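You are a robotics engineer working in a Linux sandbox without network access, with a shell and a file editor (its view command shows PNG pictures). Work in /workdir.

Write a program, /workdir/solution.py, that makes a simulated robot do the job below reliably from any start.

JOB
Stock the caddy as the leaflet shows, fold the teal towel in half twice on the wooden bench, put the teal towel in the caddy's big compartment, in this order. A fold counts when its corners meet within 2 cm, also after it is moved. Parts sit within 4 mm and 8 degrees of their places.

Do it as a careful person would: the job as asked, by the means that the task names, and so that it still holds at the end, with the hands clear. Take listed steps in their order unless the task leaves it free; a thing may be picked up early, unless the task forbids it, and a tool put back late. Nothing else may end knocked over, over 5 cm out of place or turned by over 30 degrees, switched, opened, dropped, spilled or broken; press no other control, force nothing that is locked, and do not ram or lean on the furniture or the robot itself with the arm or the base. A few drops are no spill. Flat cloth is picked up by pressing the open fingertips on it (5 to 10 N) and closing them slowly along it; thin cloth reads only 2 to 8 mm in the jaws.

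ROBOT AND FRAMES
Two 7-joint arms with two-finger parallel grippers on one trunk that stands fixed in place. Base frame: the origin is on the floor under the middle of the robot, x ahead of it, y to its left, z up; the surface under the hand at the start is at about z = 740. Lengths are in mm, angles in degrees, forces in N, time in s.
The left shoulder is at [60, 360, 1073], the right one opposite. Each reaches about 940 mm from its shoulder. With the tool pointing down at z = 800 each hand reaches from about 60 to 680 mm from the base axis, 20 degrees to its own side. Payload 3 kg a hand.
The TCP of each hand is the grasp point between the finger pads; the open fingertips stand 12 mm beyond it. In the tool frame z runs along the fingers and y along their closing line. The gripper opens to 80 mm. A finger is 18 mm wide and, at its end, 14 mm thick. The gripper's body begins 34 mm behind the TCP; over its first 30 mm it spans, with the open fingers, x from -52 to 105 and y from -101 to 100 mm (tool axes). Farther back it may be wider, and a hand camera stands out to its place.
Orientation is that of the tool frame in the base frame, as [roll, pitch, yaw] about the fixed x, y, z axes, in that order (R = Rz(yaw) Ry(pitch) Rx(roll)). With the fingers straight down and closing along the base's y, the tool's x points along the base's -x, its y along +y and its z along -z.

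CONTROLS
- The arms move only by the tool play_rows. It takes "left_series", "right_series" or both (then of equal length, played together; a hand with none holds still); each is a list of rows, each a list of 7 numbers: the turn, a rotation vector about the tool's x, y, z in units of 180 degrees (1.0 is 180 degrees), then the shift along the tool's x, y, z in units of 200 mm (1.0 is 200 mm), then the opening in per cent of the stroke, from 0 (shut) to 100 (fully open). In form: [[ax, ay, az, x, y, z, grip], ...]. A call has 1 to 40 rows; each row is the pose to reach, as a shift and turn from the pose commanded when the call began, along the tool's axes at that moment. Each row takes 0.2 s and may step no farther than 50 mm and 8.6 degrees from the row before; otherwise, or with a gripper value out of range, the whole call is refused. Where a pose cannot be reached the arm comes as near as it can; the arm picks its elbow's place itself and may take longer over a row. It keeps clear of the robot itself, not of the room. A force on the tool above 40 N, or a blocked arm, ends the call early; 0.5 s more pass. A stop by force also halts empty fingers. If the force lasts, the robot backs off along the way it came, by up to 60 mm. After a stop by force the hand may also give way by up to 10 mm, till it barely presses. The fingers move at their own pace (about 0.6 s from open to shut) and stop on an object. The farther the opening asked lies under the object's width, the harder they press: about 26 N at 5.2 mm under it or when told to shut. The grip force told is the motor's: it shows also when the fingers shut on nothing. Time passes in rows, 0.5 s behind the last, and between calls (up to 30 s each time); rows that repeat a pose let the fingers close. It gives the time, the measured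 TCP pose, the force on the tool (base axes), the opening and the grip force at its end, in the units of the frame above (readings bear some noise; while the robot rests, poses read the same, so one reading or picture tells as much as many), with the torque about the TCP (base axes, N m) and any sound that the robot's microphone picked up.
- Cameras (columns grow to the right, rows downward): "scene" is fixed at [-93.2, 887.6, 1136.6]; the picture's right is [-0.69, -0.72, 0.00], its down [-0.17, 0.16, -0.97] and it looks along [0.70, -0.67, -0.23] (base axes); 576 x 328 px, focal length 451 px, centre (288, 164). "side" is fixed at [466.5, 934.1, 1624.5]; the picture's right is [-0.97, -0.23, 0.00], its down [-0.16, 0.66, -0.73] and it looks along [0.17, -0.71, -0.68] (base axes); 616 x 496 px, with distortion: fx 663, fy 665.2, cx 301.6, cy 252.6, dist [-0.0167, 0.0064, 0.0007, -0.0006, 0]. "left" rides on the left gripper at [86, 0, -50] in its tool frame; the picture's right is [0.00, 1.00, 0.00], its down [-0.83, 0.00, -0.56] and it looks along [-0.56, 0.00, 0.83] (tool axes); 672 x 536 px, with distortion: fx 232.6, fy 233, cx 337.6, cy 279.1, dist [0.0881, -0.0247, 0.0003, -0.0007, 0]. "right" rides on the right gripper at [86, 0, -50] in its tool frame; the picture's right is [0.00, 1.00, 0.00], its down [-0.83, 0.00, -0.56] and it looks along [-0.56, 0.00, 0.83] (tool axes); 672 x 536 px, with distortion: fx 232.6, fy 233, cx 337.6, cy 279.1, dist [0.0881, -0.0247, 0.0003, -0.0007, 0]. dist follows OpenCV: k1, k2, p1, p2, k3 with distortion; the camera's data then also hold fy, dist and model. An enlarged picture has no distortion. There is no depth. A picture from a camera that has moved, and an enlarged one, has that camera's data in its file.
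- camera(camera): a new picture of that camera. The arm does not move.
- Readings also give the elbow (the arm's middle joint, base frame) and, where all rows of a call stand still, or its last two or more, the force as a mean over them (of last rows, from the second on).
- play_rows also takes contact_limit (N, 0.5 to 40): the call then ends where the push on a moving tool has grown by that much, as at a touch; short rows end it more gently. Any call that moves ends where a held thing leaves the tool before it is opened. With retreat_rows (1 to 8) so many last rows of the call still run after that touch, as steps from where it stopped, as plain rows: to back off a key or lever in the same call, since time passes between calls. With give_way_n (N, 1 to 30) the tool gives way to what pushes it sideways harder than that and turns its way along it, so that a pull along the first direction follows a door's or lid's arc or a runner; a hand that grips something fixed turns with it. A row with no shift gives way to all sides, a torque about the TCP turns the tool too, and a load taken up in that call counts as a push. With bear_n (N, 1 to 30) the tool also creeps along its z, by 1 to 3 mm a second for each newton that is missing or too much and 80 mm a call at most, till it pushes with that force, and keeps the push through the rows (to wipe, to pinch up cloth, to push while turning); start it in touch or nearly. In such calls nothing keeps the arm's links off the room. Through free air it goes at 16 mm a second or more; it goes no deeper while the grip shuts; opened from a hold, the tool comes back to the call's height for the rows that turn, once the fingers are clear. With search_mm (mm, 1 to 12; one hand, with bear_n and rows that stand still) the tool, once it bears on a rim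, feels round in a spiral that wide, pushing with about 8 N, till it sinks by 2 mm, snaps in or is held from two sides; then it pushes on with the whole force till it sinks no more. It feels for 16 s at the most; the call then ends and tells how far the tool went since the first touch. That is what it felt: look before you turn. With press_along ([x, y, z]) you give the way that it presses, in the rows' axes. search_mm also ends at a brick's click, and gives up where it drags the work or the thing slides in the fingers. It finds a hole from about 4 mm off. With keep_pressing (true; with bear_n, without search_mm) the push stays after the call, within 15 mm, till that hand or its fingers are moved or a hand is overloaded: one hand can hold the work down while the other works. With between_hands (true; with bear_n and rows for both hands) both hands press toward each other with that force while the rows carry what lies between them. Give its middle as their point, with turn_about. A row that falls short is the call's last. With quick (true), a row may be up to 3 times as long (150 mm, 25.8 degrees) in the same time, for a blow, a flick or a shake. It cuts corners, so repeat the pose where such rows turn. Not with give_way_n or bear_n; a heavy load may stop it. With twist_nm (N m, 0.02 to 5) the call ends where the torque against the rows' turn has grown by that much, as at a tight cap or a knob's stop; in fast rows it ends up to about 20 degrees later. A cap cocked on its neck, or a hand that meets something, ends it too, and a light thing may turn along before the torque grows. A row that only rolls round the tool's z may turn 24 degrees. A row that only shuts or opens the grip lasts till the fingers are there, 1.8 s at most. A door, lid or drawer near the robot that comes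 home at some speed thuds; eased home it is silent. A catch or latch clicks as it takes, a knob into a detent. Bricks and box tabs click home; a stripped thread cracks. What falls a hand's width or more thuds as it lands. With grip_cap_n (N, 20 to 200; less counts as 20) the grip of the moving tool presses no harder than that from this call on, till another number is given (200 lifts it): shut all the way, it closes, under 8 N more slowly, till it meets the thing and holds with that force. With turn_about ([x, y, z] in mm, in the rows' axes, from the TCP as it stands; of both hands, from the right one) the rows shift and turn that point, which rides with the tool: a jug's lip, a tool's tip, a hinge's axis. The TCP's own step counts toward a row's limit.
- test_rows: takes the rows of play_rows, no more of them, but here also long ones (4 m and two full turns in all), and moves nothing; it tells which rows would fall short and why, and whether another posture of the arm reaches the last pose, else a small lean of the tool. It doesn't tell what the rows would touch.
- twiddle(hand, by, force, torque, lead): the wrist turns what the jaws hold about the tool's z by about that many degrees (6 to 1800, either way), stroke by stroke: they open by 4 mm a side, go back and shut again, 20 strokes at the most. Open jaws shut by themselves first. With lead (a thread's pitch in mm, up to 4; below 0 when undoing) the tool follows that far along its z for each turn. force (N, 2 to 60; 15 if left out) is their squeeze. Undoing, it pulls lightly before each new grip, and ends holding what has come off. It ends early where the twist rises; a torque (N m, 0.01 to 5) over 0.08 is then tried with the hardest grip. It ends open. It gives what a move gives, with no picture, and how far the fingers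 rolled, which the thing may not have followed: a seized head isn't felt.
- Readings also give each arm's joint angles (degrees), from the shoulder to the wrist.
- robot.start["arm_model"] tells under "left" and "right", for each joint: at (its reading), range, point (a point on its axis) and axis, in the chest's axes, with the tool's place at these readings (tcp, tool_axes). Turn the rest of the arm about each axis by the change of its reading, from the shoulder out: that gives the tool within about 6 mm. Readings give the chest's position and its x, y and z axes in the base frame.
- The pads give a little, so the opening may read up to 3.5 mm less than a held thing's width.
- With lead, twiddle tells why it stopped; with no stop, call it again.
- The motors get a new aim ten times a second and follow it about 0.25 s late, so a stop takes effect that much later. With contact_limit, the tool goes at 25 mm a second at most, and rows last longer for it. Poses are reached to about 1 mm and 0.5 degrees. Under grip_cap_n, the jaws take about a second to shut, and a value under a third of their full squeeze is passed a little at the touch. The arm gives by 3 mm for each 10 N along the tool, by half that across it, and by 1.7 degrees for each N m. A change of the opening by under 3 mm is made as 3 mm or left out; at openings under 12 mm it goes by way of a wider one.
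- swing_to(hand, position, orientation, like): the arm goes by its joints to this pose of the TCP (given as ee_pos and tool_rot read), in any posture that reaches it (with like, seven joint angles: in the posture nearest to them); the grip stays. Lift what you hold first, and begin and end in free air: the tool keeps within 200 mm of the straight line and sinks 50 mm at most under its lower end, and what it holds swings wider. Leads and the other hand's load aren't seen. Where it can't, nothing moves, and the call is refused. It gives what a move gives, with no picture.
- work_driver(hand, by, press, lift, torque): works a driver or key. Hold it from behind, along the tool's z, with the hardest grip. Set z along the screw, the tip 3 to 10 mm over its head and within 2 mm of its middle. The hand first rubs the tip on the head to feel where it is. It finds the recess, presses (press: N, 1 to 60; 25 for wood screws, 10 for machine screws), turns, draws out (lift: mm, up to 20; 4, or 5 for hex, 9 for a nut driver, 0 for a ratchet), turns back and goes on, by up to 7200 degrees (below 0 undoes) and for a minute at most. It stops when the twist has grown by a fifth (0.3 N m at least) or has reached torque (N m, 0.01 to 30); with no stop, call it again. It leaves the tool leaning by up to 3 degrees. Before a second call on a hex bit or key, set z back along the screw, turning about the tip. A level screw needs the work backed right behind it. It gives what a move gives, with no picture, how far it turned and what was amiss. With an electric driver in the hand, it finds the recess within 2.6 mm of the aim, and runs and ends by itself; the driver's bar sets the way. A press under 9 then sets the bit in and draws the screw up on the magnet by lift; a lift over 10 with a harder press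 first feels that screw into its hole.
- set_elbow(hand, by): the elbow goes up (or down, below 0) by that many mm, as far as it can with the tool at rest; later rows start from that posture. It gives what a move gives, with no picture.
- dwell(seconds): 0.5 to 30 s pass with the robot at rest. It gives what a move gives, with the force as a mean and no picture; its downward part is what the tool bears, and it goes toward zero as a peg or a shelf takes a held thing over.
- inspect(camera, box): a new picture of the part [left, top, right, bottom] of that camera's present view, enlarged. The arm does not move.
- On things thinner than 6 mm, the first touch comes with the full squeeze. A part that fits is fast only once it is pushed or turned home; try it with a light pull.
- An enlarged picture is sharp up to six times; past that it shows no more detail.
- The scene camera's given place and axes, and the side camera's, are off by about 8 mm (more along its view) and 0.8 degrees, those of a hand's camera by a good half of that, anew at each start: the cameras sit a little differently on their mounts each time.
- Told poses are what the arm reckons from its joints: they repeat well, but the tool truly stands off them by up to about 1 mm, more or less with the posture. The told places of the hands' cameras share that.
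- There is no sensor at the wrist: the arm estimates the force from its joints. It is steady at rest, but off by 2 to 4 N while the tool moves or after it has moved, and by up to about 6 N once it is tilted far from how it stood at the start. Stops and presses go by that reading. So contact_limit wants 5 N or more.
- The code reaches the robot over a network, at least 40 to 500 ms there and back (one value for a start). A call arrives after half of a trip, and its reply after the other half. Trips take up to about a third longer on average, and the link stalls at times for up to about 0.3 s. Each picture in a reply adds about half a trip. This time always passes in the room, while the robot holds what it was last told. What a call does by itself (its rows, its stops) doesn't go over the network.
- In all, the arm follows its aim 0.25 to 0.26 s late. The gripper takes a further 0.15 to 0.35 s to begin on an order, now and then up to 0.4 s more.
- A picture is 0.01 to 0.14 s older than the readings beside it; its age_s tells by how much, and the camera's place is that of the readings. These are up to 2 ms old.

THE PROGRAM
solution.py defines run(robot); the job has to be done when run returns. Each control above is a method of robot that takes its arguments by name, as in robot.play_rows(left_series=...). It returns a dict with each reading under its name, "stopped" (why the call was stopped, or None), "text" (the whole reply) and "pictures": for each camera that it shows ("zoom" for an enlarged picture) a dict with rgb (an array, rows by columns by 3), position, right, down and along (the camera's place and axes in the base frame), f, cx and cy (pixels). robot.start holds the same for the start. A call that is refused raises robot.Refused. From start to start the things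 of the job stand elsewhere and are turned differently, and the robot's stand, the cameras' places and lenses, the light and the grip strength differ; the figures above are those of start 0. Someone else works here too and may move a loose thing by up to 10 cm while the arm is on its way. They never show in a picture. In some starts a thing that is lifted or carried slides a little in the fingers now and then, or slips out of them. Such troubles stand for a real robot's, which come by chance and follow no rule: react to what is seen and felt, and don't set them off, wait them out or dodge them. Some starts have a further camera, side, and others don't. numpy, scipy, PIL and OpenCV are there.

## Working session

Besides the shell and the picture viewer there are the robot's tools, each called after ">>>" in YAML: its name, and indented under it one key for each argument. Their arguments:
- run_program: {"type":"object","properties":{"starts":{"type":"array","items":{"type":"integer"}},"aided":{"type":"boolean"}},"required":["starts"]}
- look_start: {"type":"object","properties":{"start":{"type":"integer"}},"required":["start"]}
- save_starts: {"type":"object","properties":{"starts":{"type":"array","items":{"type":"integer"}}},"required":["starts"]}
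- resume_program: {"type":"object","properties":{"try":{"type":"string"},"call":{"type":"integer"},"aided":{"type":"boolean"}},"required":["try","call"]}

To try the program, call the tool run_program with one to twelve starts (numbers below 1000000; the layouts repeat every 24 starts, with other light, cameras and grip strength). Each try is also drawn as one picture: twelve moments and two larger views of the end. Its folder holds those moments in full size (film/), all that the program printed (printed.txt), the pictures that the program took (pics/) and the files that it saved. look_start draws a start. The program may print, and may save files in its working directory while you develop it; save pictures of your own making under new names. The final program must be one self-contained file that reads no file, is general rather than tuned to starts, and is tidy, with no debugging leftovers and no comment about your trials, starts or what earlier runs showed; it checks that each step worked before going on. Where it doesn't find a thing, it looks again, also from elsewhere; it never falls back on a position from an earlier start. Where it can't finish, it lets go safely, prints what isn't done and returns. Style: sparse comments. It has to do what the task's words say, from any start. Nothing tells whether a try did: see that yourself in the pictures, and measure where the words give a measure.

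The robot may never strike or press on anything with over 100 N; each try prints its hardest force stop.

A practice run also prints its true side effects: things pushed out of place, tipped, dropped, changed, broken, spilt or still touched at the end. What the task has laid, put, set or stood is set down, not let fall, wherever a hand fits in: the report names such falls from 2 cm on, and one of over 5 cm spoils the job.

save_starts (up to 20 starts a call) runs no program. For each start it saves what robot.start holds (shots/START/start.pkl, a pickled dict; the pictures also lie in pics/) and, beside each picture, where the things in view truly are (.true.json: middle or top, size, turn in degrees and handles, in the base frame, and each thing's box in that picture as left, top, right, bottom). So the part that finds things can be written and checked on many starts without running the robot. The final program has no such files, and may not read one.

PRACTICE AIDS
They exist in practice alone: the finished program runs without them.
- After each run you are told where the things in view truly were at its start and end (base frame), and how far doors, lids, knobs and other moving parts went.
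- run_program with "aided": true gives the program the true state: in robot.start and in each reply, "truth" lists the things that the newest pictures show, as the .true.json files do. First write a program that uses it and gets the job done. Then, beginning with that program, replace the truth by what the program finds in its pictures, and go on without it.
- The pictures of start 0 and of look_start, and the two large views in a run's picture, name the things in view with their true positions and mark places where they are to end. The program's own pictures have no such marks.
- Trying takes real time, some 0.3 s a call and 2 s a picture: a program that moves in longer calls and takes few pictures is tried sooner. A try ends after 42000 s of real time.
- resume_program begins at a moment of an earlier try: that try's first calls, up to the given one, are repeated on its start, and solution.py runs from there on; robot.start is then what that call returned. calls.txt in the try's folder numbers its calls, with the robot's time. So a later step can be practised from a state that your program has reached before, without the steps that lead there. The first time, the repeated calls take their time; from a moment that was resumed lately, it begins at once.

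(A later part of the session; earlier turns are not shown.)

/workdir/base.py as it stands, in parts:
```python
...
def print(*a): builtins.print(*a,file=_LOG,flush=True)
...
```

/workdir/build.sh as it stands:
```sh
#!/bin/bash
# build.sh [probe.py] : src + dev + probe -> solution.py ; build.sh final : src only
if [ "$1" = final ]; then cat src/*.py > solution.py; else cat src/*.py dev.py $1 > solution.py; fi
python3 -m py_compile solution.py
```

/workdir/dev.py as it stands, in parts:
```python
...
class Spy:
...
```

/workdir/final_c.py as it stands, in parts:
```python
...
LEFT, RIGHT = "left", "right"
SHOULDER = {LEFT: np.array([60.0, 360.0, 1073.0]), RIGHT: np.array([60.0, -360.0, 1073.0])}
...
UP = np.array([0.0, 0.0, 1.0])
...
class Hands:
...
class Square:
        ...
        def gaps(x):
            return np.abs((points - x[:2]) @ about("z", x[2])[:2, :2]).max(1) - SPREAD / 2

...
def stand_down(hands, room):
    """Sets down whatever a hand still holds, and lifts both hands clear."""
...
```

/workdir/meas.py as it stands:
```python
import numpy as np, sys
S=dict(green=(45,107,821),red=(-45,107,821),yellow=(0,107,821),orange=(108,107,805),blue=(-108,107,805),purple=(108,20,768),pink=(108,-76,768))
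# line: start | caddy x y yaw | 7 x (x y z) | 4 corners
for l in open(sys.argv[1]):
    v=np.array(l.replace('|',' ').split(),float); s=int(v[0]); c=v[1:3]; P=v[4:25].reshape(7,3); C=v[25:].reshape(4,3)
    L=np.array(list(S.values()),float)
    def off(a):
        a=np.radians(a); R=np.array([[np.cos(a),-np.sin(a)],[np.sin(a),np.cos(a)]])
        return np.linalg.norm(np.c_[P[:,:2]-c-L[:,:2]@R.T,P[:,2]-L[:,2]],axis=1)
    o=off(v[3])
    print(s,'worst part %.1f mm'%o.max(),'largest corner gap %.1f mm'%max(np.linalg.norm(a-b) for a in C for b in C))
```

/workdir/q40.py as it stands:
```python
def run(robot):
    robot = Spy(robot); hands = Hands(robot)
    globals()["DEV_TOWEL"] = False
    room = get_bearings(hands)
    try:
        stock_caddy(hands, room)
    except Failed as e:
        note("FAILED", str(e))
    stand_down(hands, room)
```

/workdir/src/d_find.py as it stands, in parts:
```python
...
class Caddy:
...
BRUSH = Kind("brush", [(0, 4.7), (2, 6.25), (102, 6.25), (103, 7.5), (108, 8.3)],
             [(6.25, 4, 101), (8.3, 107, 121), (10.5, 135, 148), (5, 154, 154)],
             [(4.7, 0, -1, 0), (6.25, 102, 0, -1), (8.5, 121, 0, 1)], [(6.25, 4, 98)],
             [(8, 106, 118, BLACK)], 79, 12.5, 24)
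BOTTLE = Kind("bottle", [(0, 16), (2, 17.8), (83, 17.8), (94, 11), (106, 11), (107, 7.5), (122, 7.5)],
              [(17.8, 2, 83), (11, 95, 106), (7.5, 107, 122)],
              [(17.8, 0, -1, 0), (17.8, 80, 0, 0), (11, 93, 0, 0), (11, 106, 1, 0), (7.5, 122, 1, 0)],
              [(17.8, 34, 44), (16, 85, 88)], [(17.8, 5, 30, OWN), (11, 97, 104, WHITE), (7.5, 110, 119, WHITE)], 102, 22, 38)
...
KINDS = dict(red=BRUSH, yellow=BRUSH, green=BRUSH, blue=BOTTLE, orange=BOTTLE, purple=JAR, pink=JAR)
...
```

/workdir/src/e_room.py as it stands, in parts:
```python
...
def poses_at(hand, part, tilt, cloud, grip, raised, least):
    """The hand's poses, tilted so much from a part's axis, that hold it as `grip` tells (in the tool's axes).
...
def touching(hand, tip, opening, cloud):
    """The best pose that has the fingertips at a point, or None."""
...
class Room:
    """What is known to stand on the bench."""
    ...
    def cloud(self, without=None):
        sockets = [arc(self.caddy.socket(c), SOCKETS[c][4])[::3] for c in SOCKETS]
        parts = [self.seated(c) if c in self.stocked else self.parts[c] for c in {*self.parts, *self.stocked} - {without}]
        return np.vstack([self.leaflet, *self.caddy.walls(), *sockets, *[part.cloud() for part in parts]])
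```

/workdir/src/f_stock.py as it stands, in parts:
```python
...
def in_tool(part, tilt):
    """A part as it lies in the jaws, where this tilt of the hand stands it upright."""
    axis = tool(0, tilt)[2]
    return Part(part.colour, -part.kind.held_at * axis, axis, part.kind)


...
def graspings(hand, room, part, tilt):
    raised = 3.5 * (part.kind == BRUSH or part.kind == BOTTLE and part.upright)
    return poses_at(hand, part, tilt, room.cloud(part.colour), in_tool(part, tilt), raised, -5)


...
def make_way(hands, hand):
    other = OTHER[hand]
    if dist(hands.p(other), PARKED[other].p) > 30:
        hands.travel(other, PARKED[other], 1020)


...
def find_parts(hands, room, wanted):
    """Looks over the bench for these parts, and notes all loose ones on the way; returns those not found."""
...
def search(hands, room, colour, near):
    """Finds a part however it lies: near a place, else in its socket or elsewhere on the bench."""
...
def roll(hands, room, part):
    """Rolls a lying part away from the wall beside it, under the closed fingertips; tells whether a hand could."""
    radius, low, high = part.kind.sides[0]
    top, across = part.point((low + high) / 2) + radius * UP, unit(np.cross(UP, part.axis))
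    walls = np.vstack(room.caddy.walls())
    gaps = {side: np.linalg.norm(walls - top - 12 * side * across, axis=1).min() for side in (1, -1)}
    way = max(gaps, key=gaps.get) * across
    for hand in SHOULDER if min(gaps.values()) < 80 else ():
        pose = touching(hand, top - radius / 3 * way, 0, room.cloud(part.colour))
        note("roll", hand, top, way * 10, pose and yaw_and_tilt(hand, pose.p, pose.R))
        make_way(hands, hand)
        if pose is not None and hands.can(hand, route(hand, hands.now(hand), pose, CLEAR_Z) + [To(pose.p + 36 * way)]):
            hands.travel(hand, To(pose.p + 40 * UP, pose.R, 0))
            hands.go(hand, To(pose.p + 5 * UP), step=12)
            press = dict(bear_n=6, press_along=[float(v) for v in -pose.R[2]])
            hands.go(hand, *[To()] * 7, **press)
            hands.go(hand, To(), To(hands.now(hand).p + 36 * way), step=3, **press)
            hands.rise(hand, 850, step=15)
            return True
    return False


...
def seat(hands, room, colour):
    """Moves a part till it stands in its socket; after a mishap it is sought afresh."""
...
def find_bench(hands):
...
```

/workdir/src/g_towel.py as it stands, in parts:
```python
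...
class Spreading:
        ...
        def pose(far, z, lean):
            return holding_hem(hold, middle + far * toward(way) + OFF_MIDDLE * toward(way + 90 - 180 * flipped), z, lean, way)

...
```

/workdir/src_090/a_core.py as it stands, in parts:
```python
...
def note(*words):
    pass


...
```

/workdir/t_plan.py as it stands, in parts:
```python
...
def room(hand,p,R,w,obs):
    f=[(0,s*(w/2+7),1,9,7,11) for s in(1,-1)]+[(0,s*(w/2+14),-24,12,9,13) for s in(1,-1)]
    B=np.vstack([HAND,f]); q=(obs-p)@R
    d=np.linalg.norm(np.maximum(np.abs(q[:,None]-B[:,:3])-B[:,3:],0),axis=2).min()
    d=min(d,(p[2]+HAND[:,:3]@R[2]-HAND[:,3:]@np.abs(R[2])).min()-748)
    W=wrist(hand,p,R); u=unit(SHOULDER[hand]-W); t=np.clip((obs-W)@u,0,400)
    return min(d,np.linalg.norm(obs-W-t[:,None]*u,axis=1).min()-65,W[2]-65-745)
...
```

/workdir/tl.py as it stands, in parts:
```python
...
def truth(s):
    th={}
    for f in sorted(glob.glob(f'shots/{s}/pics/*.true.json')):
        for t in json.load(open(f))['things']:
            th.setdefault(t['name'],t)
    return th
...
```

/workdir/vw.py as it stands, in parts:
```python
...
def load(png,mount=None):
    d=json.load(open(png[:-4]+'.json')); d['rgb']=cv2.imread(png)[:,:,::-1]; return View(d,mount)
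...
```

View /workdir/runs/095_start1081/film.png

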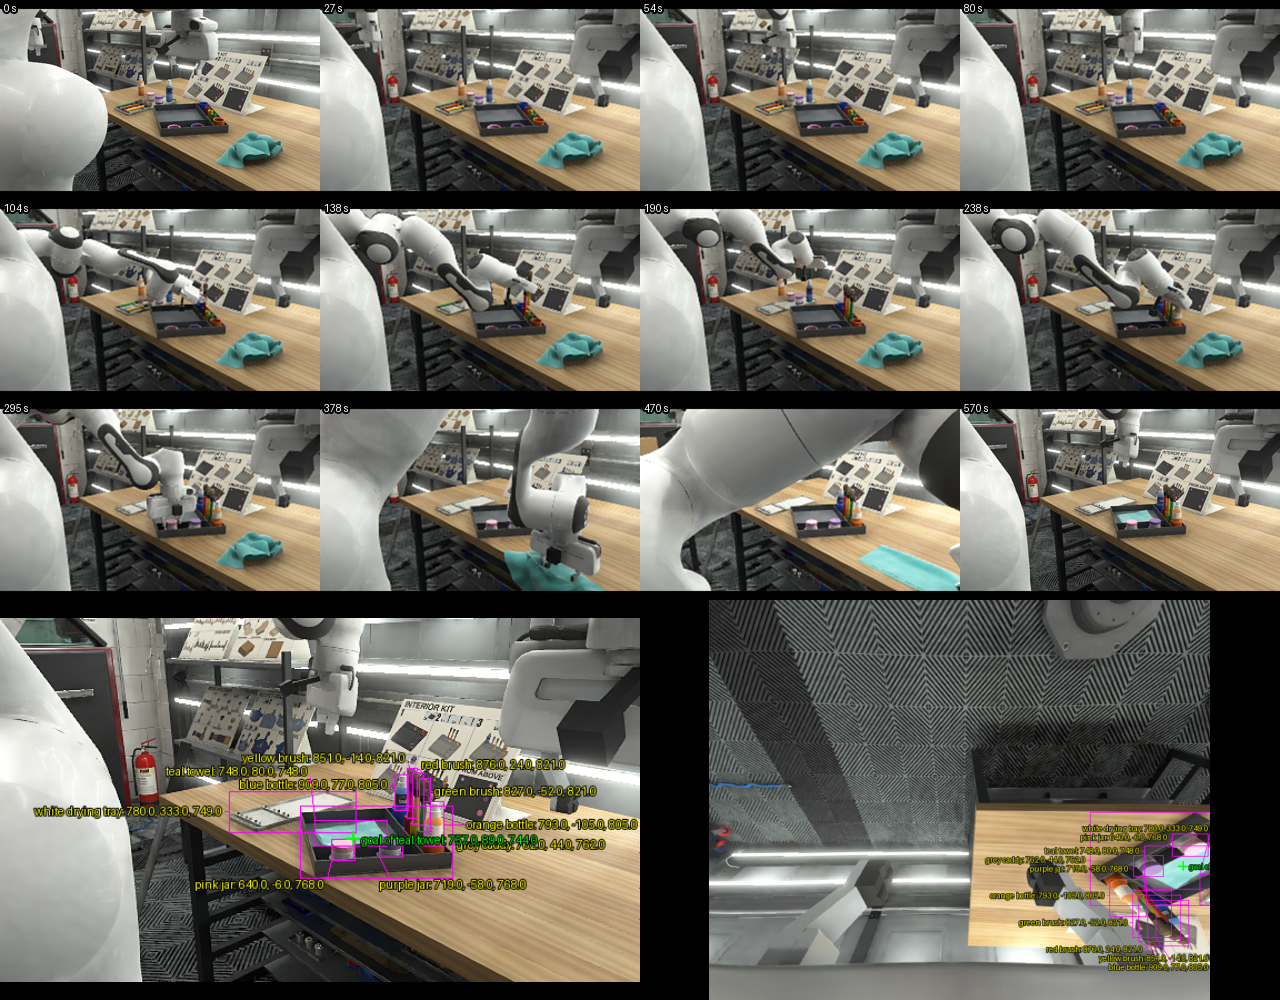

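```bash
cd /workdir; cat > m095.txt <<E
1080|690 93 -110|775 15 821 806 99 821 791 56 821 754 -45 805 827 158 805 672 -15 768 580 17 768|626 211 745 625 212 750 630 219 748 634 215 745
1081|762 44 -123|827 -52 821 876 24 821 851 -14 821 793 -105 805 909 77 805 719 -58 768 640 -6 768|713 171 745 713 171 751 719 178 748 722 173 747
E
python3 meas.py m095.txt; for s in 168 178; do echo == $s; grep -v "guess\|follow\|TRUE tilt\|test" runs/094_start$s/log.txt | awk -v a=$([ $s = 168 ] && echo 240 || echo 280) '$1>=a && $1<a+110' | cut -c1-200; done
```

```text
1080 worst part 1.7 mm largest corner gap 10.7 mm
1081 worst part 1.7 mm largest corner gap 10.0 mm
== 168
240 401.0 caddy votes 5.6
243 407.7 spotted blue 30.3
243 407.7 spotted purple 29.4
243 407.7 spotted pink 30.0
243 407.7 spotted orange 17.3
251 420.3   TRUE orange [804,233,758] 90 err 3.9 tilt 92.4
251 420.3 located orange from [837,303] at [864,224,764] [-9.8,1.8,-0.4] 30.4
253 420.3 transfer left orange 3.1 refused 0 grasp [764,242,763] [-190,-31] -8.9 place [768,-47,851] [-11.9,62]
255 428.2 before grasp [864,220,764] [-0,-3.9,0] clarity 21.1 like 10.0
258 437.6 MISSED 27.8 [-0.7,0.2,-0.4]
263 448.5 caddy votes 5.6
266 453.4 spotted blue 29.7
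266 453.4 spotted purple 28.7
266 453.4 spotted pink 27.3
266 453.4 spotted orange 17.3
274 465.9   TRUE orange [813,240,758] 90 err 0.5 tilt 88.8
274 465.9 located orange from [764,242] at [873,233,757] [-9.9,1.1,0.2] 29.2
276 465.9 transfer left orange -2.8 refused 0 grasp [772,245,760] [-187,-27] -8.9 place [771,-40,856] [-11.4,62]
278 465.9 transfer left orange 6.4 refused 0 grasp [772,245,759] [-6.6,-1.2] 0.0 place [736,142,762] [-180,0]
280 465.9 transfer left orange 6.4 refused 0 grasp [772,245,759] [-6.6,-1.2] 0.0 place [724,171,762] [-135,-0]
282 465.9 transfer left orange 7.5 refused 0 grasp [724,171,762] [-135,28] 0.0 place [771,-40,846] [-146,-62]
284 479.3 before grasp [872,234,757] [-1.5,0.5,0] clarity 22.5 like 6.0
286 481.8 stopped stopped in row 2 (left hand): the force on the tool changed by as much as was asked; the commanded pose now lies on the row's line, as far along as the tool got
286 481.8 MISSED 38.2 [0.1,0.3,27.3]
291 488.3 caddy votes 5.6
294 494.0 spotted blue 29.9
294 494.0 spotted purple 29.4
294 494.0 spotted pink 28.3
294 494.0 spotted orange 17.7
302 506.3   TRUE orange [813,240,758] 90 err 0.6 tilt 88.7
302 506.3 located orange from [770,245] at [873,234,756] [-9.9,1.1,0.2] 29.6
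304 506.3 transfer left orange -2.8 refused 0 grasp [772,245,760] [-187,-27] -8.9 place [771,-40,856] [-11.3,62]
306 506.3 transfer left orange 3.3 refused 0 grasp [772,245,759] [-187,1] -8.9 place [736,142,762] [-0,0]
308 506.3 transfer left orange 3.3 refused 0 grasp [772,245,759] [-187,1] -8.9 place [724,171,762] [45,0]
310 506.3 transfer left orange 7.5 refused 0 grasp [724,171,762] [-135,28] 0.0 place [771,-40,846] [-146,-62]
312 517.1 before grasp [874,234,756] [0.7,0.6,0] clarity 25.5 like 8.7
314 520.7 stopped stopped in row 4 (left hand): the force on the tool changed by as much as was asked; the commanded pose now lies on the row's line, as far along as the tool got
315 526.7 MISSED 29.5 [-0.6,-0.6,2.7]
320 537.5 caddy votes 5.6
323 542.2 spotted blue 29.8
323 542.2 spotted purple 29.0
323 542.2 spotted pink 27.7
323 542.2 spotted orange 17.2
331 554.6   TRUE orange [815,244,758] 90 err 13.8 tilt 105.4
331 554.6 located orange from [773,245] at [871,223,787] [-9.3,2.5,-2.6] 20.8
339 577.2   TRUE orange [815,244,758] 90 err 0.9 tilt 89.0
339 577.2 located orange from [824,235] at [876,237,756] [-9.9,1.2,0.2] 30.3
341 577.2 transfer left orange -2.8 refused 0 grasp [774,250,760] [-187,-27] -8.9 place [773,-35,856] [-11,62]
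343 577.2 transfer left orange 0.2 refused 0 grasp [774,250,758] [-7,-1] 8.9 place [738,146,762] [-180,0]
345 577.2 transfer left orange 0.2 refused 0 grasp [774,250,758] [-7,-1] 8.9 place [726,175,762] [-135,-0]
347 577.2 transfer left orange 7.5 refused 0 grasp [726,175,762] [-135,28] 0.0 place [773,-35,846] [-146,-62]
349 592.9 before grasp [874,238,756] [-1.1,0.1,0] clarity 19.7 like 6.0
== 178
280 503.0 caddy votes 5.1
283 508.2 spotted purple 28.7
283 508.2 spotted pink 22.9
283 508.2 spotted blue 19.2
291 522.8   TRUE pink [587,48,765] 88 err 1.4 tilt 88.4
291 522.8 located pink from [789,24] at [598,70,763] [-4.4,-9,0.3] 38.8
299 543.0   TRUE pink [587,48,765] 88 err 2.2 tilt 89.0
299 543.0 located pink from [576,25] at [600,69,764] [-4.4,-9,0.2] 38.8
301 543.0 transfer left pink -8.3 refused 0 grasp [580,31,770] [-117,-48] -17.6 place [788,-73,797] [-39.7,42]
303 543.0 transfer left pink 6.8 refused 0 grasp [580,31,764] [-116,1] 0.0 place [680,7,766] [0,0]
306 555.2 transfer right pink 6.8 refused 0 grasp [580,31,764] [63.6,-1] 0.0 place [680,7,766] [180,-0]
308 555.2 transfer left pink 6.8 refused 0 grasp [580,31,764] [-116,1] 0.0 place [674,21,766] [45,0]
310 555.2 transfer right pink 6.7 refused 0 grasp [580,31,764] [63.6,-1] 0.0 place [674,21,766] [225,-0]
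312 555.2 transfer left pink 6.8 refused 0 grasp [580,31,764] [-116,1] 0.0 place [674,-6,766] [-45,0]
314 555.2 transfer right pink 1.4 refused 0 grasp [674,-6,766] [-45,-48] 0.0 place [788,-73,797] [-5.5,42]
316 562.6 before grasp [598,69,764] [-1.6,0.3,0] clarity 27.7 like 10.0
318 565.2 stopped stopped in row 3 (left hand): the force on the tool changed by as much as was asked; the commanded pose now lies on the row's line, as far along as the tool got
318 565.2 MISSED 56.0 [-0.4,-0.8,22.2]
323 572.9 caddy votes 5.0
326 577.3 spotted purple 28.9
326 577.3 spotted pink 22.7
326 577.3 spotted blue 18.8
334 590.0   TRUE pink [587,48,765] 88 err 2.4 tilt 88.2
334 590.0 located pink from [579,31] at [599,69,763] [-4.5,-8.9,0.3] 38.8
336 590.0 transfer left pink -8.3 refused 0 grasp [580,30,769] [-117,-48] -17.6 place [789,-72,797] [-39.7,42]
339 601.9 transfer right pink 7.5 refused 0 grasp [580,30,764] [63.5,-1.8] 0.0 place [680,8,766] [180,-0]
341 601.9 transfer right pink 6.7 refused 0 grasp [580,30,764] [63.5,-1.8] 0.0 place [674,21,766] [225,-0]
343 601.9 transfer right pink 7.5 refused 0 grasp [580,30,764] [63.5,-1.8] 0.0 place [674,-6,766] [135,-0]
345 601.9 transfer right pink 1.4 refused 0 grasp [674,-6,766] [-45,-48] 0.0 place [789,-72,797] [-5.5,42]
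347 608.4 before grasp [600,72,763] [0.1,3.2,0] clarity 23.2 like 7.6
349 611.0 stopped stopped in row 3 (right hand): the force on the tool changed by as much as was asked; the commanded pose now lies on the row's line, as far along as the tool got
349 611.0 MISSED 56.0 [0.2,-0,22.6]
354 624.0 swing left [-30,-26,-0,148,-0,58,-30] None
356 628.4 caddy votes 5.0
359 633.4 spotted purple 27.8
359 633.4 spotted pink 22.7
359 633.4 spotted blue 18.7
367 647.0   TRUE pink [587,48,765] 88 err 2.1 tilt 87.8
367 647.0 located pink from [579,33] at [599,69,763] [-4.4,-9,0.4] 38.6
369 647.0 transfer left pink -7.9 refused 0 grasp [580,31,770] [-117,-47] -17.6 place [789,-73,797] [-39.7,42]
371 647.0 transfer left pink 5.7 refused 0 grasp [580,31,764] [-116,-26] 8.9 place [661,-11,766] [-90,-28]
374 660.1 transfer right pink 1.0 refused 0 grasp [661,-11,766] [-90,-48] 0.0 place [789,-73,797] [-5.5,42]
376 666.6 before grasp [598,70,763] [-1,0.8,0] clarity 43.0 like 10.0
379 675.6 MISSED 48.3 [-0.8,-0.5,0.2]
384 683.9 caddy votes 4.9
387 688.7 spotted purple 28.6
387 688.7 spotted pink 22.6
387 688.7 spotted blue 18.2
```

```bash
cd /workdir; python3 - <<'E'
import re
p='src/f_stock.py'; s=open(p).read()
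old='''    raised = 3.5 * (part.kind == BRUSH or part.kind == BOTTLE and part.upright)
    return poses_at(hand, part, tilt, room.cloud(part.colour), in_tool(part, tilt), raised, -5)
'''
new='''    """Poses that take a part, with no wall between it and a finger."""
    raised, walls = 3.5 * (part.kind == BRUSH or part.kind == BOTTLE and part.upright), np.vstack(room.caddy.walls())
    poses = poses_at(hand, part, tilt, room.cloud(part.colour), in_tool(part, tilt), raised, -5)
    return [(score, pose) for score, pose in poses
            if not (np.abs((walls - pose.p) @ pose.R + 12 * UP) < (10, part.kind.opening / 2 + 1, 24)).all(1).any()]
'''
assert old in s
open(p,'w').write(s.replace(old,new))
E
python3 t_roll.py
```

```text
168 orange 0.0s ['gap 17 [[-30.0, 0.0], None]', 'gap 34 [[-30.0, 0.0], None]', 'graspable']
173 pink 0.0s ['gap 16 [[-15.0, 15.0], [30.0, 30.0]]', 'graspable']
177 purple 0.0s ['gap 23 [[-15.0, 15.0], [15.0, 40.0]]', 'gap 39 [[-15.0, 0.0], [15.0, 40.0]]', 'gap 57 [[-15.0, 0.0], [30.0, 30.0]]', 'graspable']
178 blue 0.0s ['gap 11 [[-15.0, 15.0], [0.0, 30.0]]', 'gap 28 [[-45.0, 0.0], [0.0, 30.0]]', 'gap 46 [[-30.0, 0.0], [0.0, 40.0]]', 'graspable']
178 pink 0.0s ['gap 20 [[-60.0, 0.0], [45.0, 0.0]]', 'gap 36 [[-45.0, 0.0], [30.0, 0.0]]', 'graspable']
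178 pink 0.0s ['gap 18 [[0.0, 0.0], [45.0, 0.0]]', 'gap 34 [[15.0, 0.0], [30.0, 0.0]]', 'graspable']
```

```bash
cd /workdir; python3 - <<'E'
import pickle,re
order=['red','yellow','green','blue','orange','purple','pink']
T={}
for s,n in ((168,251),(173,307),(177,224),(178,169),(178,291)):
    p=pickle.load(open('runs/094_start%d/loc%03d.pkl'%(s,n),'rb'))
    L=open('runs/094_start%d/log.txt'%s).read().splitlines()
    m=[eval(l.split()[3]) for l in L if ' mount ' in l]
    t=[float(l.split()[1]) for l in L if l.split()[0]==str(n)][0]
    st=[l.split()[3] for l in L if 'STOCKED' in l and int(l.split()[0])<n]
    T[t]=(m[0],m[1],[round(float(v),1) for v in (*p['caddy'][0],p['caddy'][1])],st,p['colour'],[round(float(v)) for v in p['foot']])
    print(s,n,t,T[t])
open('q43.py','w').write('CASES = %r\n'%T+'''
_locate = locate
def locate(views, colour, caddy, near):
    global note
    n = note; note = lambda *a: None
    score, part = _locate(views, colour, caddy, near); note = n
    t = Spy.me.truth.get(colour + " " + KINDS[colour].name)
    note("  TRUE", colour, t["centre"], t["tilt"], "caddy", Spy.me.truth["grey caddy"]["centre"], "tilt", np.degrees(np.arccos(part.axis[2])))
    return score, part
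def run(robot):
    globals()["DEV_TOWEL"] = False
    robot = Spy(robot); hands = Hands(robot)
    mr, ml, c, stocked, colour, near = CASES[min(CASES, key=lambda t: abs(t - hands.read["t"]))]
    hands.mount = {RIGHT: np.array(mr), LEFT: np.array(ml)}
    make_way(hands, RIGHT)
    room = Room(find_bench(hands), Caddy(c[:2], c[2])); room.stocked = stocked
    room.in_reach_at = room.caddy.xy
    find_parts(hands, room, [k for k in KINDS if k not in stocked and k != colour])
    room.parts[colour] = search(hands, room, colour, np.array(near, float))
    try:
        seat(hands, room, colour)
    except Failed as e:
        note("FAILED", str(e))
    stand_down(hands, room)
''')
E
./build.sh q43.py
```

```text
168 251 420.3 ([-1.1, 1.3, -1.1, -0.1, 0.2, -0.1], [-2.7, -5.8, -3.1, -0.1, 0.1, -0.3], [706.3, 92.1, 249.4], ['green', 'yellow', 'red'], 'orange', [864, 224, 764])
173 307 555.2 ([-2.9, -0.9, 0, 0.6, 0.3, 0.2], [0.7, 5.3, -1.5, -0.1, -0.1, -0.1], [718.6, -20.3, 198.9], ['red', 'yellow', 'green', 'blue', 'orange', 'purple'], 'pink', [821, 66, 764])
177 224 383.6 ([0, 0.8, 3.6, 0.5, -0.2, 0], [-0.9, 1.6, 4.6, 0.4, -0.6, 0.7], [759.6, 105.6, 250.7], ['red', 'yellow', 'orange', 'blue'], 'purple', [802, 96, 762])
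178 169 279.1 ([-3.1, 0.4, 7.3, 0.3, -0.2, 0.1], [-2.3, 2.2, 9.8, -0.4, 0.1, 0.7], [701.0, 26.6, 346.5], ['green', 'yellow', 'red', 'orange'], 'blue', [625, 203, 763])
178 291 522.8 ([-3.1, 0.4, 7.3, 0.3, -0.2, 0.1], [-2.3, 2.2, 9.8, -0.4, 0.1, 0.7], [701.3, 26.2, 346.4], ['green', 'yellow', 'red', 'orange'], 'pink', [598, 70, 763])
```

>>> resume_program:
  try: "094_start178"
  call: 291
  aided: true

```text
start 178: the program ran to its end; ended at 664 s after 78 calls; force stops 0; side effects: none; picture: runs/096_start178/film.png
truly, at the start (base frame, mm): grey caddy middle [720.0, 27.0, 762.0], turned -13.0 degrees; green brush middle [652.0, 325.0, 758.0], turned -90.0 degrees; red brush middle [652.0, 285.0, 758.0], turned -90.0 degrees; yellow brush middle [652.0, 245.0, 758.0], turned -90.0 degrees; orange bottle middle [878.0, 401.0, 801.0], turned -143.0 degrees; blue bottle middle [841.0, 241.0, 805.0], turned -167.0 degrees; purple jar middle [784.0, 249.0, 768.0], turned -90.0 degrees; pink jar middle [784.0, 321.0, 768.0], turned -90.0 degrees; teal towel middle [743.0, -430.0, 759.0], its own corners [[762.0, -428.0, 741.0], [805.0, -503.0, 741.0], [770.0, -460.0, 794.0], [636.0, -333.0, 741.0]], 30% lying open; wooden bench top [930.0, 50.0, 740.0], turned -90.0 degrees; caddy's big compartment top [679.0, 7.0, 744.0], turned -13.0 degrees
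truly, at the end (base frame, mm): grey caddy middle [700.0, 27.0, 762.0], turned -14.0 degrees; green brush middle [769.0, 120.0, 821.0], turned -144.0 degrees; red brush middle [681.0, 143.0, 821.0], turned -149.0 degrees; yellow brush middle [725.0, 132.0, 821.0], turned -135.0 degrees; orange bottle middle [829.0, 106.0, 805.0], turned -155.0 degrees; blue bottle middle [684.0, 191.0, 758.0], turned 79.0 degrees; purple jar middle [784.0, 248.0, 768.0], turned -90.0 degrees; pink jar middle [786.0, -72.0, 768.0], turned -143.0 degrees; teal towel middle [743.0, -430.0, 759.0], its own corners [[762.0, -428.0, 741.0], [805.0, -503.0, 741.0], [770.0, -460.0, 794.0], [636.0, -333.0, 741.0]], 30% lying open; wooden bench top [930.0, 50.0, 740.0], turned -90.0 degrees; caddy's big compartment top [659.0, 8.0, 744.0], turned -14.0 degrees; caddy leaflet middle [1029.0, 60.0, 873.0], turned -92.0 degrees; white drying tray middle [730.0, 284.0, 749.0], turned -90.0 degrees
```

>>> resume_program:
  try: "094_start168"
  call: 251
  aided: true

```text
start 168: the program ran to its end; ended at 562 s after 63 calls; force stops 0; side effects: none; picture: runs/097_start168/film.png
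truly, at the start (base frame, mm): grey caddy middle [726.0, 94.0, 762.0], turned -110.0 degrees; green brush middle [652.0, 425.0, 758.0], turned -90.0 degrees; red brush middle [652.0, 385.0, 758.0], turned -90.0 degrees; yellow brush middle [652.0, 345.0, 758.0], turned -90.0 degrees; orange bottle middle [858.0, 419.0, 805.0], turned -90.0 degrees; blue bottle middle [858.0, 351.0, 805.0], turned -90.0 degrees; purple jar middle [784.0, 349.0, 768.0], turned -90.0 degrees; pink jar middle [784.0, 421.0, 768.0], turned -90.0 degrees; teal towel middle [691.0, -304.0, 759.0], its own corners [[695.0, -267.0, 742.0], [781.0, -342.0, 741.0], [719.0, -344.0, 783.0], [552.0, -250.0, 741.0]], 34% lying open; wooden bench top [930.0, 150.0, 740.0], turned -90.0 degrees; caddy's big compartment top [712.0, 136.0, 744.0], turned -110.0 degrees; white drying tray middle [730.0, 385.0, 749.0], turned -90.0 degrees
truly, at the end (base frame, mm): grey caddy middle [706.0, 92.0, 762.0], turned -110.0 degrees; green brush middle [791.0, 13.0, 821.0], turned -152.0 degrees; red brush middle [822.0, 97.0, 821.0], turned -57.0 degrees; yellow brush middle [807.0, 55.0, 821.0], turned -148.0 degrees; orange bottle middle [770.0, -46.0, 805.0], turned -118.0 degrees; blue bottle middle [863.0, 367.0, 805.0], turned -93.0 degrees; purple jar middle [784.0, 354.0, 768.0], turned -94.0 degrees; pink jar middle [786.0, 423.0, 768.0], turned -91.0 degrees; teal towel middle [691.0, -304.0, 759.0], its own corners [[695.0, -267.0, 742.0], [781.0, -342.0, 741.0], [719.0, -344.0, 783.0], [552.0, -250.0, 741.0]], 34% lying open; wooden bench top [930.0, 150.0, 740.0], turned -90.0 degrees; caddy's big compartment top [692.0, 135.0, 744.0], turned -110.0 degrees; caddy leaflet middle [1059.0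, 86.0, 873.0], turned -90.0 degrees
```

```bash
cd /workdir; cp final_c.py solution.py; for d in $(ls -dt runs/* | head -2); do echo == $d; grep -v "guess\|follow\|TRUE tilt\|test\|spotted\|votes" $d/log.txt | cut -c1-200; done
```

```text
== runs/097_start168
 15 450.1   TRUE orange [804,233,758] 90 caddy [706,92,762] tilt 89.0
 15 450.1 located orange from [864,224] at [864,220,757] [-9.8,2.1,0.2] 31.8
 15 450.1 roll left [822,230,776] [2.1,9.8,-0] [-15,0]
 29 484.8   TRUE orange [809,253,758] 90 caddy [706,92,762] tilt 88.7
 29 484.8 located orange from [835,227] at [869,241,758] [-9.8,2.1,0.2] 34.7
 29 484.8 roll left [827,250,776] [2.1,9.8,-0] [15,0]
 43 519.4   TRUE orange [810,258,758] 90 caddy [706,92,762] tilt 89.1
 43 519.4 located orange from [839,247] at [870,246,757] [-9.8,2.1,0.2] 34.3
 45 519.4 transfer left orange -2.0 refused 0 grasp [770,268,759] [-12.2,27.1] 0.0 place [768,-47,846] [-147,-62]
 47 532.8 before grasp [868,246,757] [-2,0.2,0] clarity 25.0 like 5.5
 49 536.5 stopped stopped in row 4 (left hand): the force on the tool changed by as much as was asked; the commanded pose now lies on the row's line, as far along as the tool got
 50 538.1 holds 22.1 [-0,1,5.9]
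 52 538.1 hover [-147,-62] early 0.0 merit 12.2
 54 546.4 caddy [-0.5,1.9] -0.1 aim [0,0,0] 26.6 miss [0.4,1.8,-29.5]
 56 550.5 sunk 37.3 of 40.0 [-0.9,1.8,6.1] [40.6,63.4,-1.6,62.7,-74.1,60.2,-62.2]
 57 550.5 verify [0.3,0.6,0.1]
 62 560.5 in place? orange [1.2,0.5,0] 17.5 6.0
 62 560.5 STOCKED orange
== runs/096_start178
 30 569.4   TRUE pink [587,48,765] 88 caddy [700,27,762] tilt 88.1
 30 569.4 located pink from [598,70] at [599,69,763] [-4.5,-8.9,0.3] 40.7
 30 569.4 roll left [591,52,784] [8.9,-4.5,0] [-30,0]
 44 600.4   TRUE pink [603,40,765] 88 caddy [700,27,762] tilt 87.4
 44 600.4 located pink from [586,42] at [616,61,763] [-4.5,-8.9,0.5] 40.8
 44 600.4 roll left [607,44,784] [8.9,-4.5,0] [-30,0]
 58 631.8   TRUE pink [628,27,766] 88 caddy [700,27,762] tilt 87.9
 58 631.8 located pink from [602,34] at [640,49,763] [-4.3,-9,0.4] 41.4
 60 631.8 transfer left pink 7.8 refused 0 grasp [622,10,764] [-116,-46] -8.9 place [788,-73,797] [-39.7,42]
 62 639.8 before grasp [639,50,763] [-1.2,0.9,0] clarity 42.2 like 10.0
 65 644.8 holds 42.9 [0.1,-0.2,0.4]
 67 644.8 hover [-39.7,42.1] early 10.0 merit 10.4
 69 651.6 caddy [0.7,1.1] -0.3 aim [-0.4,0.2,0.6] 71.0 miss [-1,1.5,-28.2]
 71 655.4 sunk 7.2 of 7.0 [2.4,-2,-1.4] [8.1,73.8,29.3,65.4,-54.3,8.1,19]
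 72 655.4 verify [-0.2,-0.1,-0.3]
 77 662.9 in place? pink [-0.6,0.5,0] 18.8 10.0
 77 662.9 STOCKED pink
```

```bash
cd /workdir; cmp solution.py final_c.py && echo same; ls runs/097_start168/pics | head -50 | tr '\n' ' '; grep -n "spotted\|before grasp" runs/097_start168/log.txt | head; grep "before grasp" runs/094_start168/log.txt | cut -c1-120 | tail -22
```

```text
same
291_left.json 291_left.png 294_right.json 294_right.png 298_left.json 298_left.png 300_left.json 300_left.png 303_left.json 303_left.png 305_left.json 305_left.png 307_left.json 307_left.png 316_left.json 316_left.png 318_left.json 318_left.png 320_left.json 320_left.png 322_left.json 322_left.png 331_left.json 331_left.png 333_left.json 333_left.png 335_left.json 335_left.png 337_left.json 337_left.png 342_left.json 342_left.png 346_left.json 346_left.png 349_left.json 349_left.png 352_left.json 352_left.png 358_left.json 358_left.png 1:  7 437.0 spotted purple 29.0
2:  7 437.0 spotted pink 30.3
3:  7 437.0 spotted blue 30.6
4:  7 437.0 spotted orange 15.6
14: 47 532.8 before grasp [868,246,757] [-2,0.2,0] clarity 25.0 like 5.5
 41  76.7 before grasp [574,425,758] [-1.1,-0.7,0] clarity 28.7 like 10.0
 60 106.2 before grasp [575,345,758] [-0.5,0,0] clarity 32.9 like 10.0
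 79 136.0 before grasp [575,385,758] [-0.5,-0.2,0] clarity 29.7 like 10.0
105 180.4 before grasp [595,349,764] [-0.7,-0.2,0] clarity 29.1 like 10.0
128 223.6 before grasp [595,348,764] [-0.5,-0.7,0] clarity 30.9 like 10.0
155 265.2 before grasp [596,349,764] [-0.2,-0.2,0] clarity 31.1 like 10.0
182 302.1 before grasp [598,352,765] [1.3,1.2,0] clarity 28.9 like 9.5
206 349.2 before grasp [613,131,752] [-0.4,-1.1,0] clarity 26.4 like 10.0
229 385.9 before grasp [860,420,742] [-0.4,0.9,0] clarity 19.9 like 8.9
255 428.2 before grasp [864,220,764] [-0,-3.9,0] clarity 21.1 like 10.0
284 479.3 before grasp [872,234,757] [-1.5,0.5,0] clarity 22.5 like 6.0
312 517.1 before grasp [874,234,756] [0.7,0.6,0] clarity 25.5 like 8.7
349 592.9 before grasp [874,238,756] [-1.1,0.1,0] clarity 19.7 like 6.0
378 637.2 before grasp [878,244,756] [0.8,2.3,0] clarity 22.4 like 9.1
406 683.4 before grasp [877,243,757] [-1,0.4,0] clarity 23.0 like 6.2
428 722.9 before grasp [878,243,757] [0.7,-0.2,0] clarity 21.8 like 10.0
452 772.5 before grasp [859,351,742] [-1.1,0.7,0] clarity 20.5 like 9.8
471 797.9 before grasp [783,355,744] [-0.7,1.3,0] clarity 20.4 like 8.6
497 845.9 before grasp [785,423,744] [-1.3,0,0] clarity 18.2 like 10.0
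```

View /workdir/runs/097_start168/film.png

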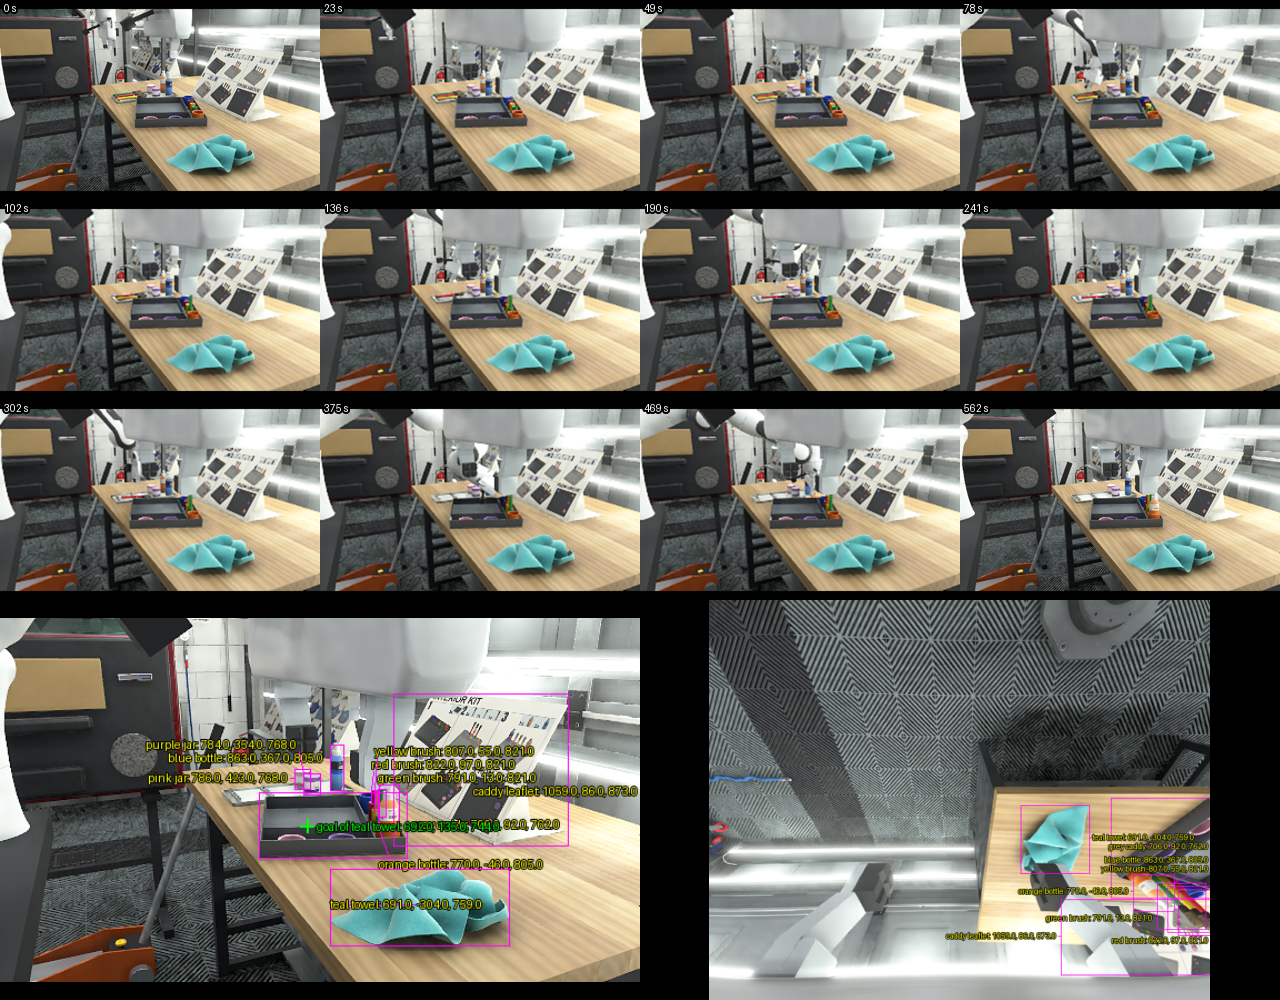

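```bash
cd /workdir; python3 - <<'E'
p='src/f_stock.py'; s=open(p).read()
old='''    way = max(gaps, key=gaps.get) * across
    for hand in SHOULDER if min(gaps.values()) < 80 else ():
        pose = touching(hand, top - radius / 3 * way, 0, room.cloud(part.colour))
'''
new='''    way = max(gaps, key=gaps.get) * across
    swept = np.vstack([room.cloud(part.colour) - gone * way for gone in (0, 18, 36)])
    for hand in SHOULDER if min(gaps.values()) < 80 else ():
        pose = touching(hand, top - radius / 3 * way, 0, swept)
'''
assert old in s
open(p,'w').write(s.replace(old,new))
E
./build.sh q43.py; ls -d runs/*start170; head -5 runs/094_start170/calls.txt | cut -c1-150
```

```text
runs/094_start170
1 2.5 s play_rows
2 2.6 s camera
3 6.9 s play_rows
4 10.4 s play_rows
5 10.5 s camera
```

>>> resume_program:
  try: "094_start173"
  call: 307
  aided: true

```text
start 173: the program ran to its end; ended at 663 s after 50 calls; force stops 0; side effects: caddy pink was dropped, not set down; caddy orange was dropped, not set down; caddy purple was dropped, not set down; picture: runs/098_start173/film.png
truly, at the start (base frame, mm): grey caddy middle [735.0, -21.0, 762.0], turned -162.0 degrees; green brush middle [652.0, 275.0, 758.0], turned -90.0 degrees; red brush middle [652.0, 235.0, 758.0], turned -90.0 degrees; yellow brush middle [652.0, 195.0, 758.0], turned -90.0 degrees; orange bottle middle [821.0, 390.0, 801.0], turned 63.0 degrees; blue bottle middle [858.0, 201.0, 805.0], turned -90.0 degrees; purple jar middle [784.0, 199.0, 768.0], turned -90.0 degrees; pink jar middle [784.0, 271.0, 768.0], turned -90.0 degrees; teal towel middle [709.0, -463.0, 763.0], its own corners [[725.0, -443.0, 741.0], [760.0, -536.0, 741.0], [735.0, -499.0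, 793.0], [600.0, -396.0, 741.0]], 26% lying open; wooden bench top [930.0, 0.0, 740.0], turned -90.0 degrees; caddy's big compartment top [759.0, 16.0, 744.0], turned -162.0 degrees; white drying tray middle [730.0, 235.0, 749.0], turned -90.0 degrees
truly, at the end (base frame, mm): grey caddy middle [717.0, -21.0, 762.0], turned -161.0 degrees; green brush middle [709.0, -136.0, 821.0], turned 170.0 degrees; red brush middle [794.0, -107.0, 821.0], turned -150.0 degrees; yellow brush middle [753.0, -122.0, 821.0], turned -20.0 degrees; orange bottle middle [649.0, -157.0, 805.0], turned -42.0 degrees; blue bottle middle [853.0, -88.0, 805.0], turned -109.0 degrees; purple jar middle [621.0, -73.0, 768.0], turned 1.0 degrees; pink jar middle [592.0, 16.0, 768.0], turned -117.0 degrees; teal towel middle [709.0, -463.0, 763.0], its own corners [[725.0, -443.0, 741.0], [760.0, -536.0, 741.0], [735.0, -499.0, 793.0], [600.0, -396.0, 741.0]], 26% lying open; wooden bench top [930.0, 0.0, 740.0], turned -90.0 degrees; caddy's big compartment top [742.0, 17.0, 744.0], turned -161.0 degrees; white drying tray middle [730.0, 235.0, 749.0], turned -90.0 degrees
```

>>> resume_program:
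  try: "094_start177"
  call: 224
  aided: true

```text
start 177: the program ran to its end; ended at 550 s after 86 calls; force stops 0; side effects: none; picture: runs/099_start177/film.png
truly, at the start (base frame, mm): grey caddy middle [795.0, 102.0, 762.0], turned -110.0 degrees; green brush middle [702.0, 425.0, 758.0], turned -90.0 degrees; red brush middle [702.0, 385.0, 758.0], turned -90.0 degrees; yellow brush middle [702.0, 345.0, 758.0], turned -90.0 degrees; orange bottle middle [916.0, 526.0, 801.0], turned 66.0 degrees; blue bottle middle [908.0, 351.0, 805.0], turned -90.0 degrees; purple jar middle [834.0, 349.0, 768.0], turned -90.0 degrees; pink jar middle [834.0, 421.0, 768.0], turned -90.0 degrees; teal towel middle [754.0, -280.0, 761.0], its own corners [[775.0, -280.0, 741.0], [816.0, -344.0, 756.0], [765.0, -334.0, 781.0], [689.0, -170.0, 741.0]], 28% lying open; wooden bench top [980.0, 150.0, 740.0], turned -90.0 degrees; caddy's big compartment top [780.0, 144.0, 744.0], turned -110.0 degrees; white drying tray middle [780.0, 385.0, 749.0], turned -90.0 degrees
truly, at the end (base frame, mm): grey caddy middle [759.0, 104.0, 762.0], turned -109.0 degrees; green brush middle [911.0, 15.0, 769.0], turned -126.0 degrees; red brush middle [875.0, 112.0, 821.0], turned -108.0 degrees; yellow brush middle [861.0, 69.0, 821.0], turned -106.0 degrees; orange bottle middle [826.0, -33.0, 805.0], turned 55.0 degrees; blue bottle middle [895.0, 172.0, 805.0], turned -94.0 degrees; purple jar middle [742.0, -4.0, 768.0], turned -173.0 degrees; pink jar middle [834.0, 421.0, 768.0], turned -90.0 degrees; teal towel middle [754.0, -280.0, 761.0], its own corners [[775.0, -280.0, 741.0], [816.0, -344.0, 756.0], [765.0, -334.0, 781.0], [689.0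, -170.0, 741.0]], 28% lying open; wooden bench top [980.0, 150.0, 740.0], turned -90.0 degrees; caddy's big compartment top [744.0, 146.0, 744.0], turned -109.0 degrees
```

>>> resume_program:
  try: "094_start178"
  call: 169
  aided: true

```text
start 178: the program ran to its end; ended at 670 s after 182 calls; force stops 1, the hardest at 40 N; side effects: none; picture: runs/100_start178/film.png
truly, at the start (base frame, mm): grey caddy middle [720.0, 27.0, 762.0], turned -13.0 degrees; green brush middle [652.0, 325.0, 758.0], turned -90.0 degrees; red brush middle [652.0, 285.0, 758.0], turned -90.0 degrees; yellow brush middle [652.0, 245.0, 758.0], turned -90.0 degrees; orange bottle middle [878.0, 401.0, 801.0], turned -143.0 degrees; blue bottle middle [841.0, 241.0, 805.0], turned -167.0 degrees; purple jar middle [784.0, 249.0, 768.0], turned -90.0 degrees; pink jar middle [784.0, 321.0, 768.0], turned -90.0 degrees; teal towel middle [743.0, -430.0, 759.0], its own corners [[762.0, -428.0, 741.0], [805.0, -503.0, 741.0], [770.0, -460.0, 794.0], [636.0, -333.0, 741.0]], 30% lying open; wooden bench top [930.0, 50.0, 740.0], turned -90.0 degrees; caddy's big compartment top [679.0, 7.0, 744.0], turned -13.0 degrees
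truly, at the end (base frame, mm): grey caddy middle [700.0, 26.0, 762.0], turned -13.0 degrees; green brush middle [769.0, 121.0, 821.0], turned -145.0 degrees; red brush middle [681.0, 141.0, 821.0], turned -145.0 degrees; yellow brush middle [725.0, 131.0, 821.0], turned -134.0 degrees; orange bottle middle [831.0, 105.0, 805.0], turned -155.0 degrees; blue bottle middle [620.0, 154.0, 805.0], turned -36.0 degrees; purple jar middle [789.0, 285.0, 768.0], turned -102.0 degrees; pink jar middle [804.0, 355.0, 768.0], turned -102.0 degrees; teal towel middle [743.0, -430.0, 759.0], its own corners [[762.0, -428.0, 741.0], [805.0, -503.0, 741.0], [770.0, -460.0, 794.0], [636.0, -333.0, 741.0]], 30% lying open; wooden bench top [930.0, 50.0, 740.0], turned -90.0 degrees; caddy's big compartment top [660.0, 7.0, 744.0], turned -13.0 degrees; white drying tray middle [744.0, 330.0, 749.0], turned -102.0 degrees
```

```bash
cd /workdir; ./build.sh q40.py
```

```text
(no output)
```

>>> resume_program:
  try: "094_start170"
  call: 1
  aided: true

```text
start 170: the program ran to its end; ended at 460 s after 261 calls; force stops 0; side effects: none; picture: runs/101_start170/film.png
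truly, at the start (base frame, mm): grey caddy middle [802.0, 132.0, 762.0], turned -92.0 degrees; green brush middle [702.0, 425.0, 758.0], turned -90.0 degrees; red brush middle [702.0, 385.0, 758.0], turned -90.0 degrees; yellow brush middle [702.0, 345.0, 758.0], turned -90.0 degrees; orange bottle middle [901.0, 475.0, 801.0], turned -121.0 degrees; blue bottle middle [908.0, 351.0, 805.0], turned -90.0 degrees; purple jar middle [834.0, 349.0, 768.0], turned -90.0 degrees; pink jar middle [834.0, 421.0, 768.0], turned -90.0 degrees; teal towel middle [701.0, -235.0, 761.0], its own corners [[719.0, -247.0, 741.0], [729.0, -325.0, 741.0], [712.0, -287.0, 778.0], [614.0, -123.0, 741.0]], 31% lying open; wooden bench top [980.0, 150.0, 740.0], turned -90.0 degrees; caddy's big compartment top [776.0, 168.0, 744.0], turned -92.0 degrees; white drying tray middle [780.0, 385.0, 749.0], turned -90.0 degrees
truly, at the end (base frame, mm): grey caddy middle [808.0, 38.0, 762.0], turned -94.0 degrees; green brush middle [911.0, -14.0, 821.0], turned -109.0 degrees; red brush middle [917.0, 76.0, 821.0], turned -129.0 degrees; yellow brush middle [914.0, 32.0, 821.0], turned -140.0 degrees; orange bottle middle [906.0, -77.0, 805.0], turned -159.0 degrees; blue bottle middle [921.0, 139.0, 805.0], turned -123.0 degrees; purple jar middle [820.0, -72.0, 768.0], turned -75.0 degrees; pink jar middle [723.0, -64.0, 768.0], turned -131.0 degrees; teal towel middle [701.0, -235.0, 761.0], its own corners [[719.0, -247.0, 741.0], [729.0, -325.0, 741.0], [712.0, -287.0, 778.0], [614.0, -123.0, 741.0]], 31% lying open; wooden bench top [980.0, 150.0, 740.0], turned -90.0 degrees; caddy's big compartment top [782.0, 75.0, 744.0], turned -94.0 degrees; white drying tray middle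 [780.0, 385.0, 749.0], turned -90.0 degrees; caddy leaflet middle [1078.0, 202.0, 873.0], turned -87.0 degrees
```

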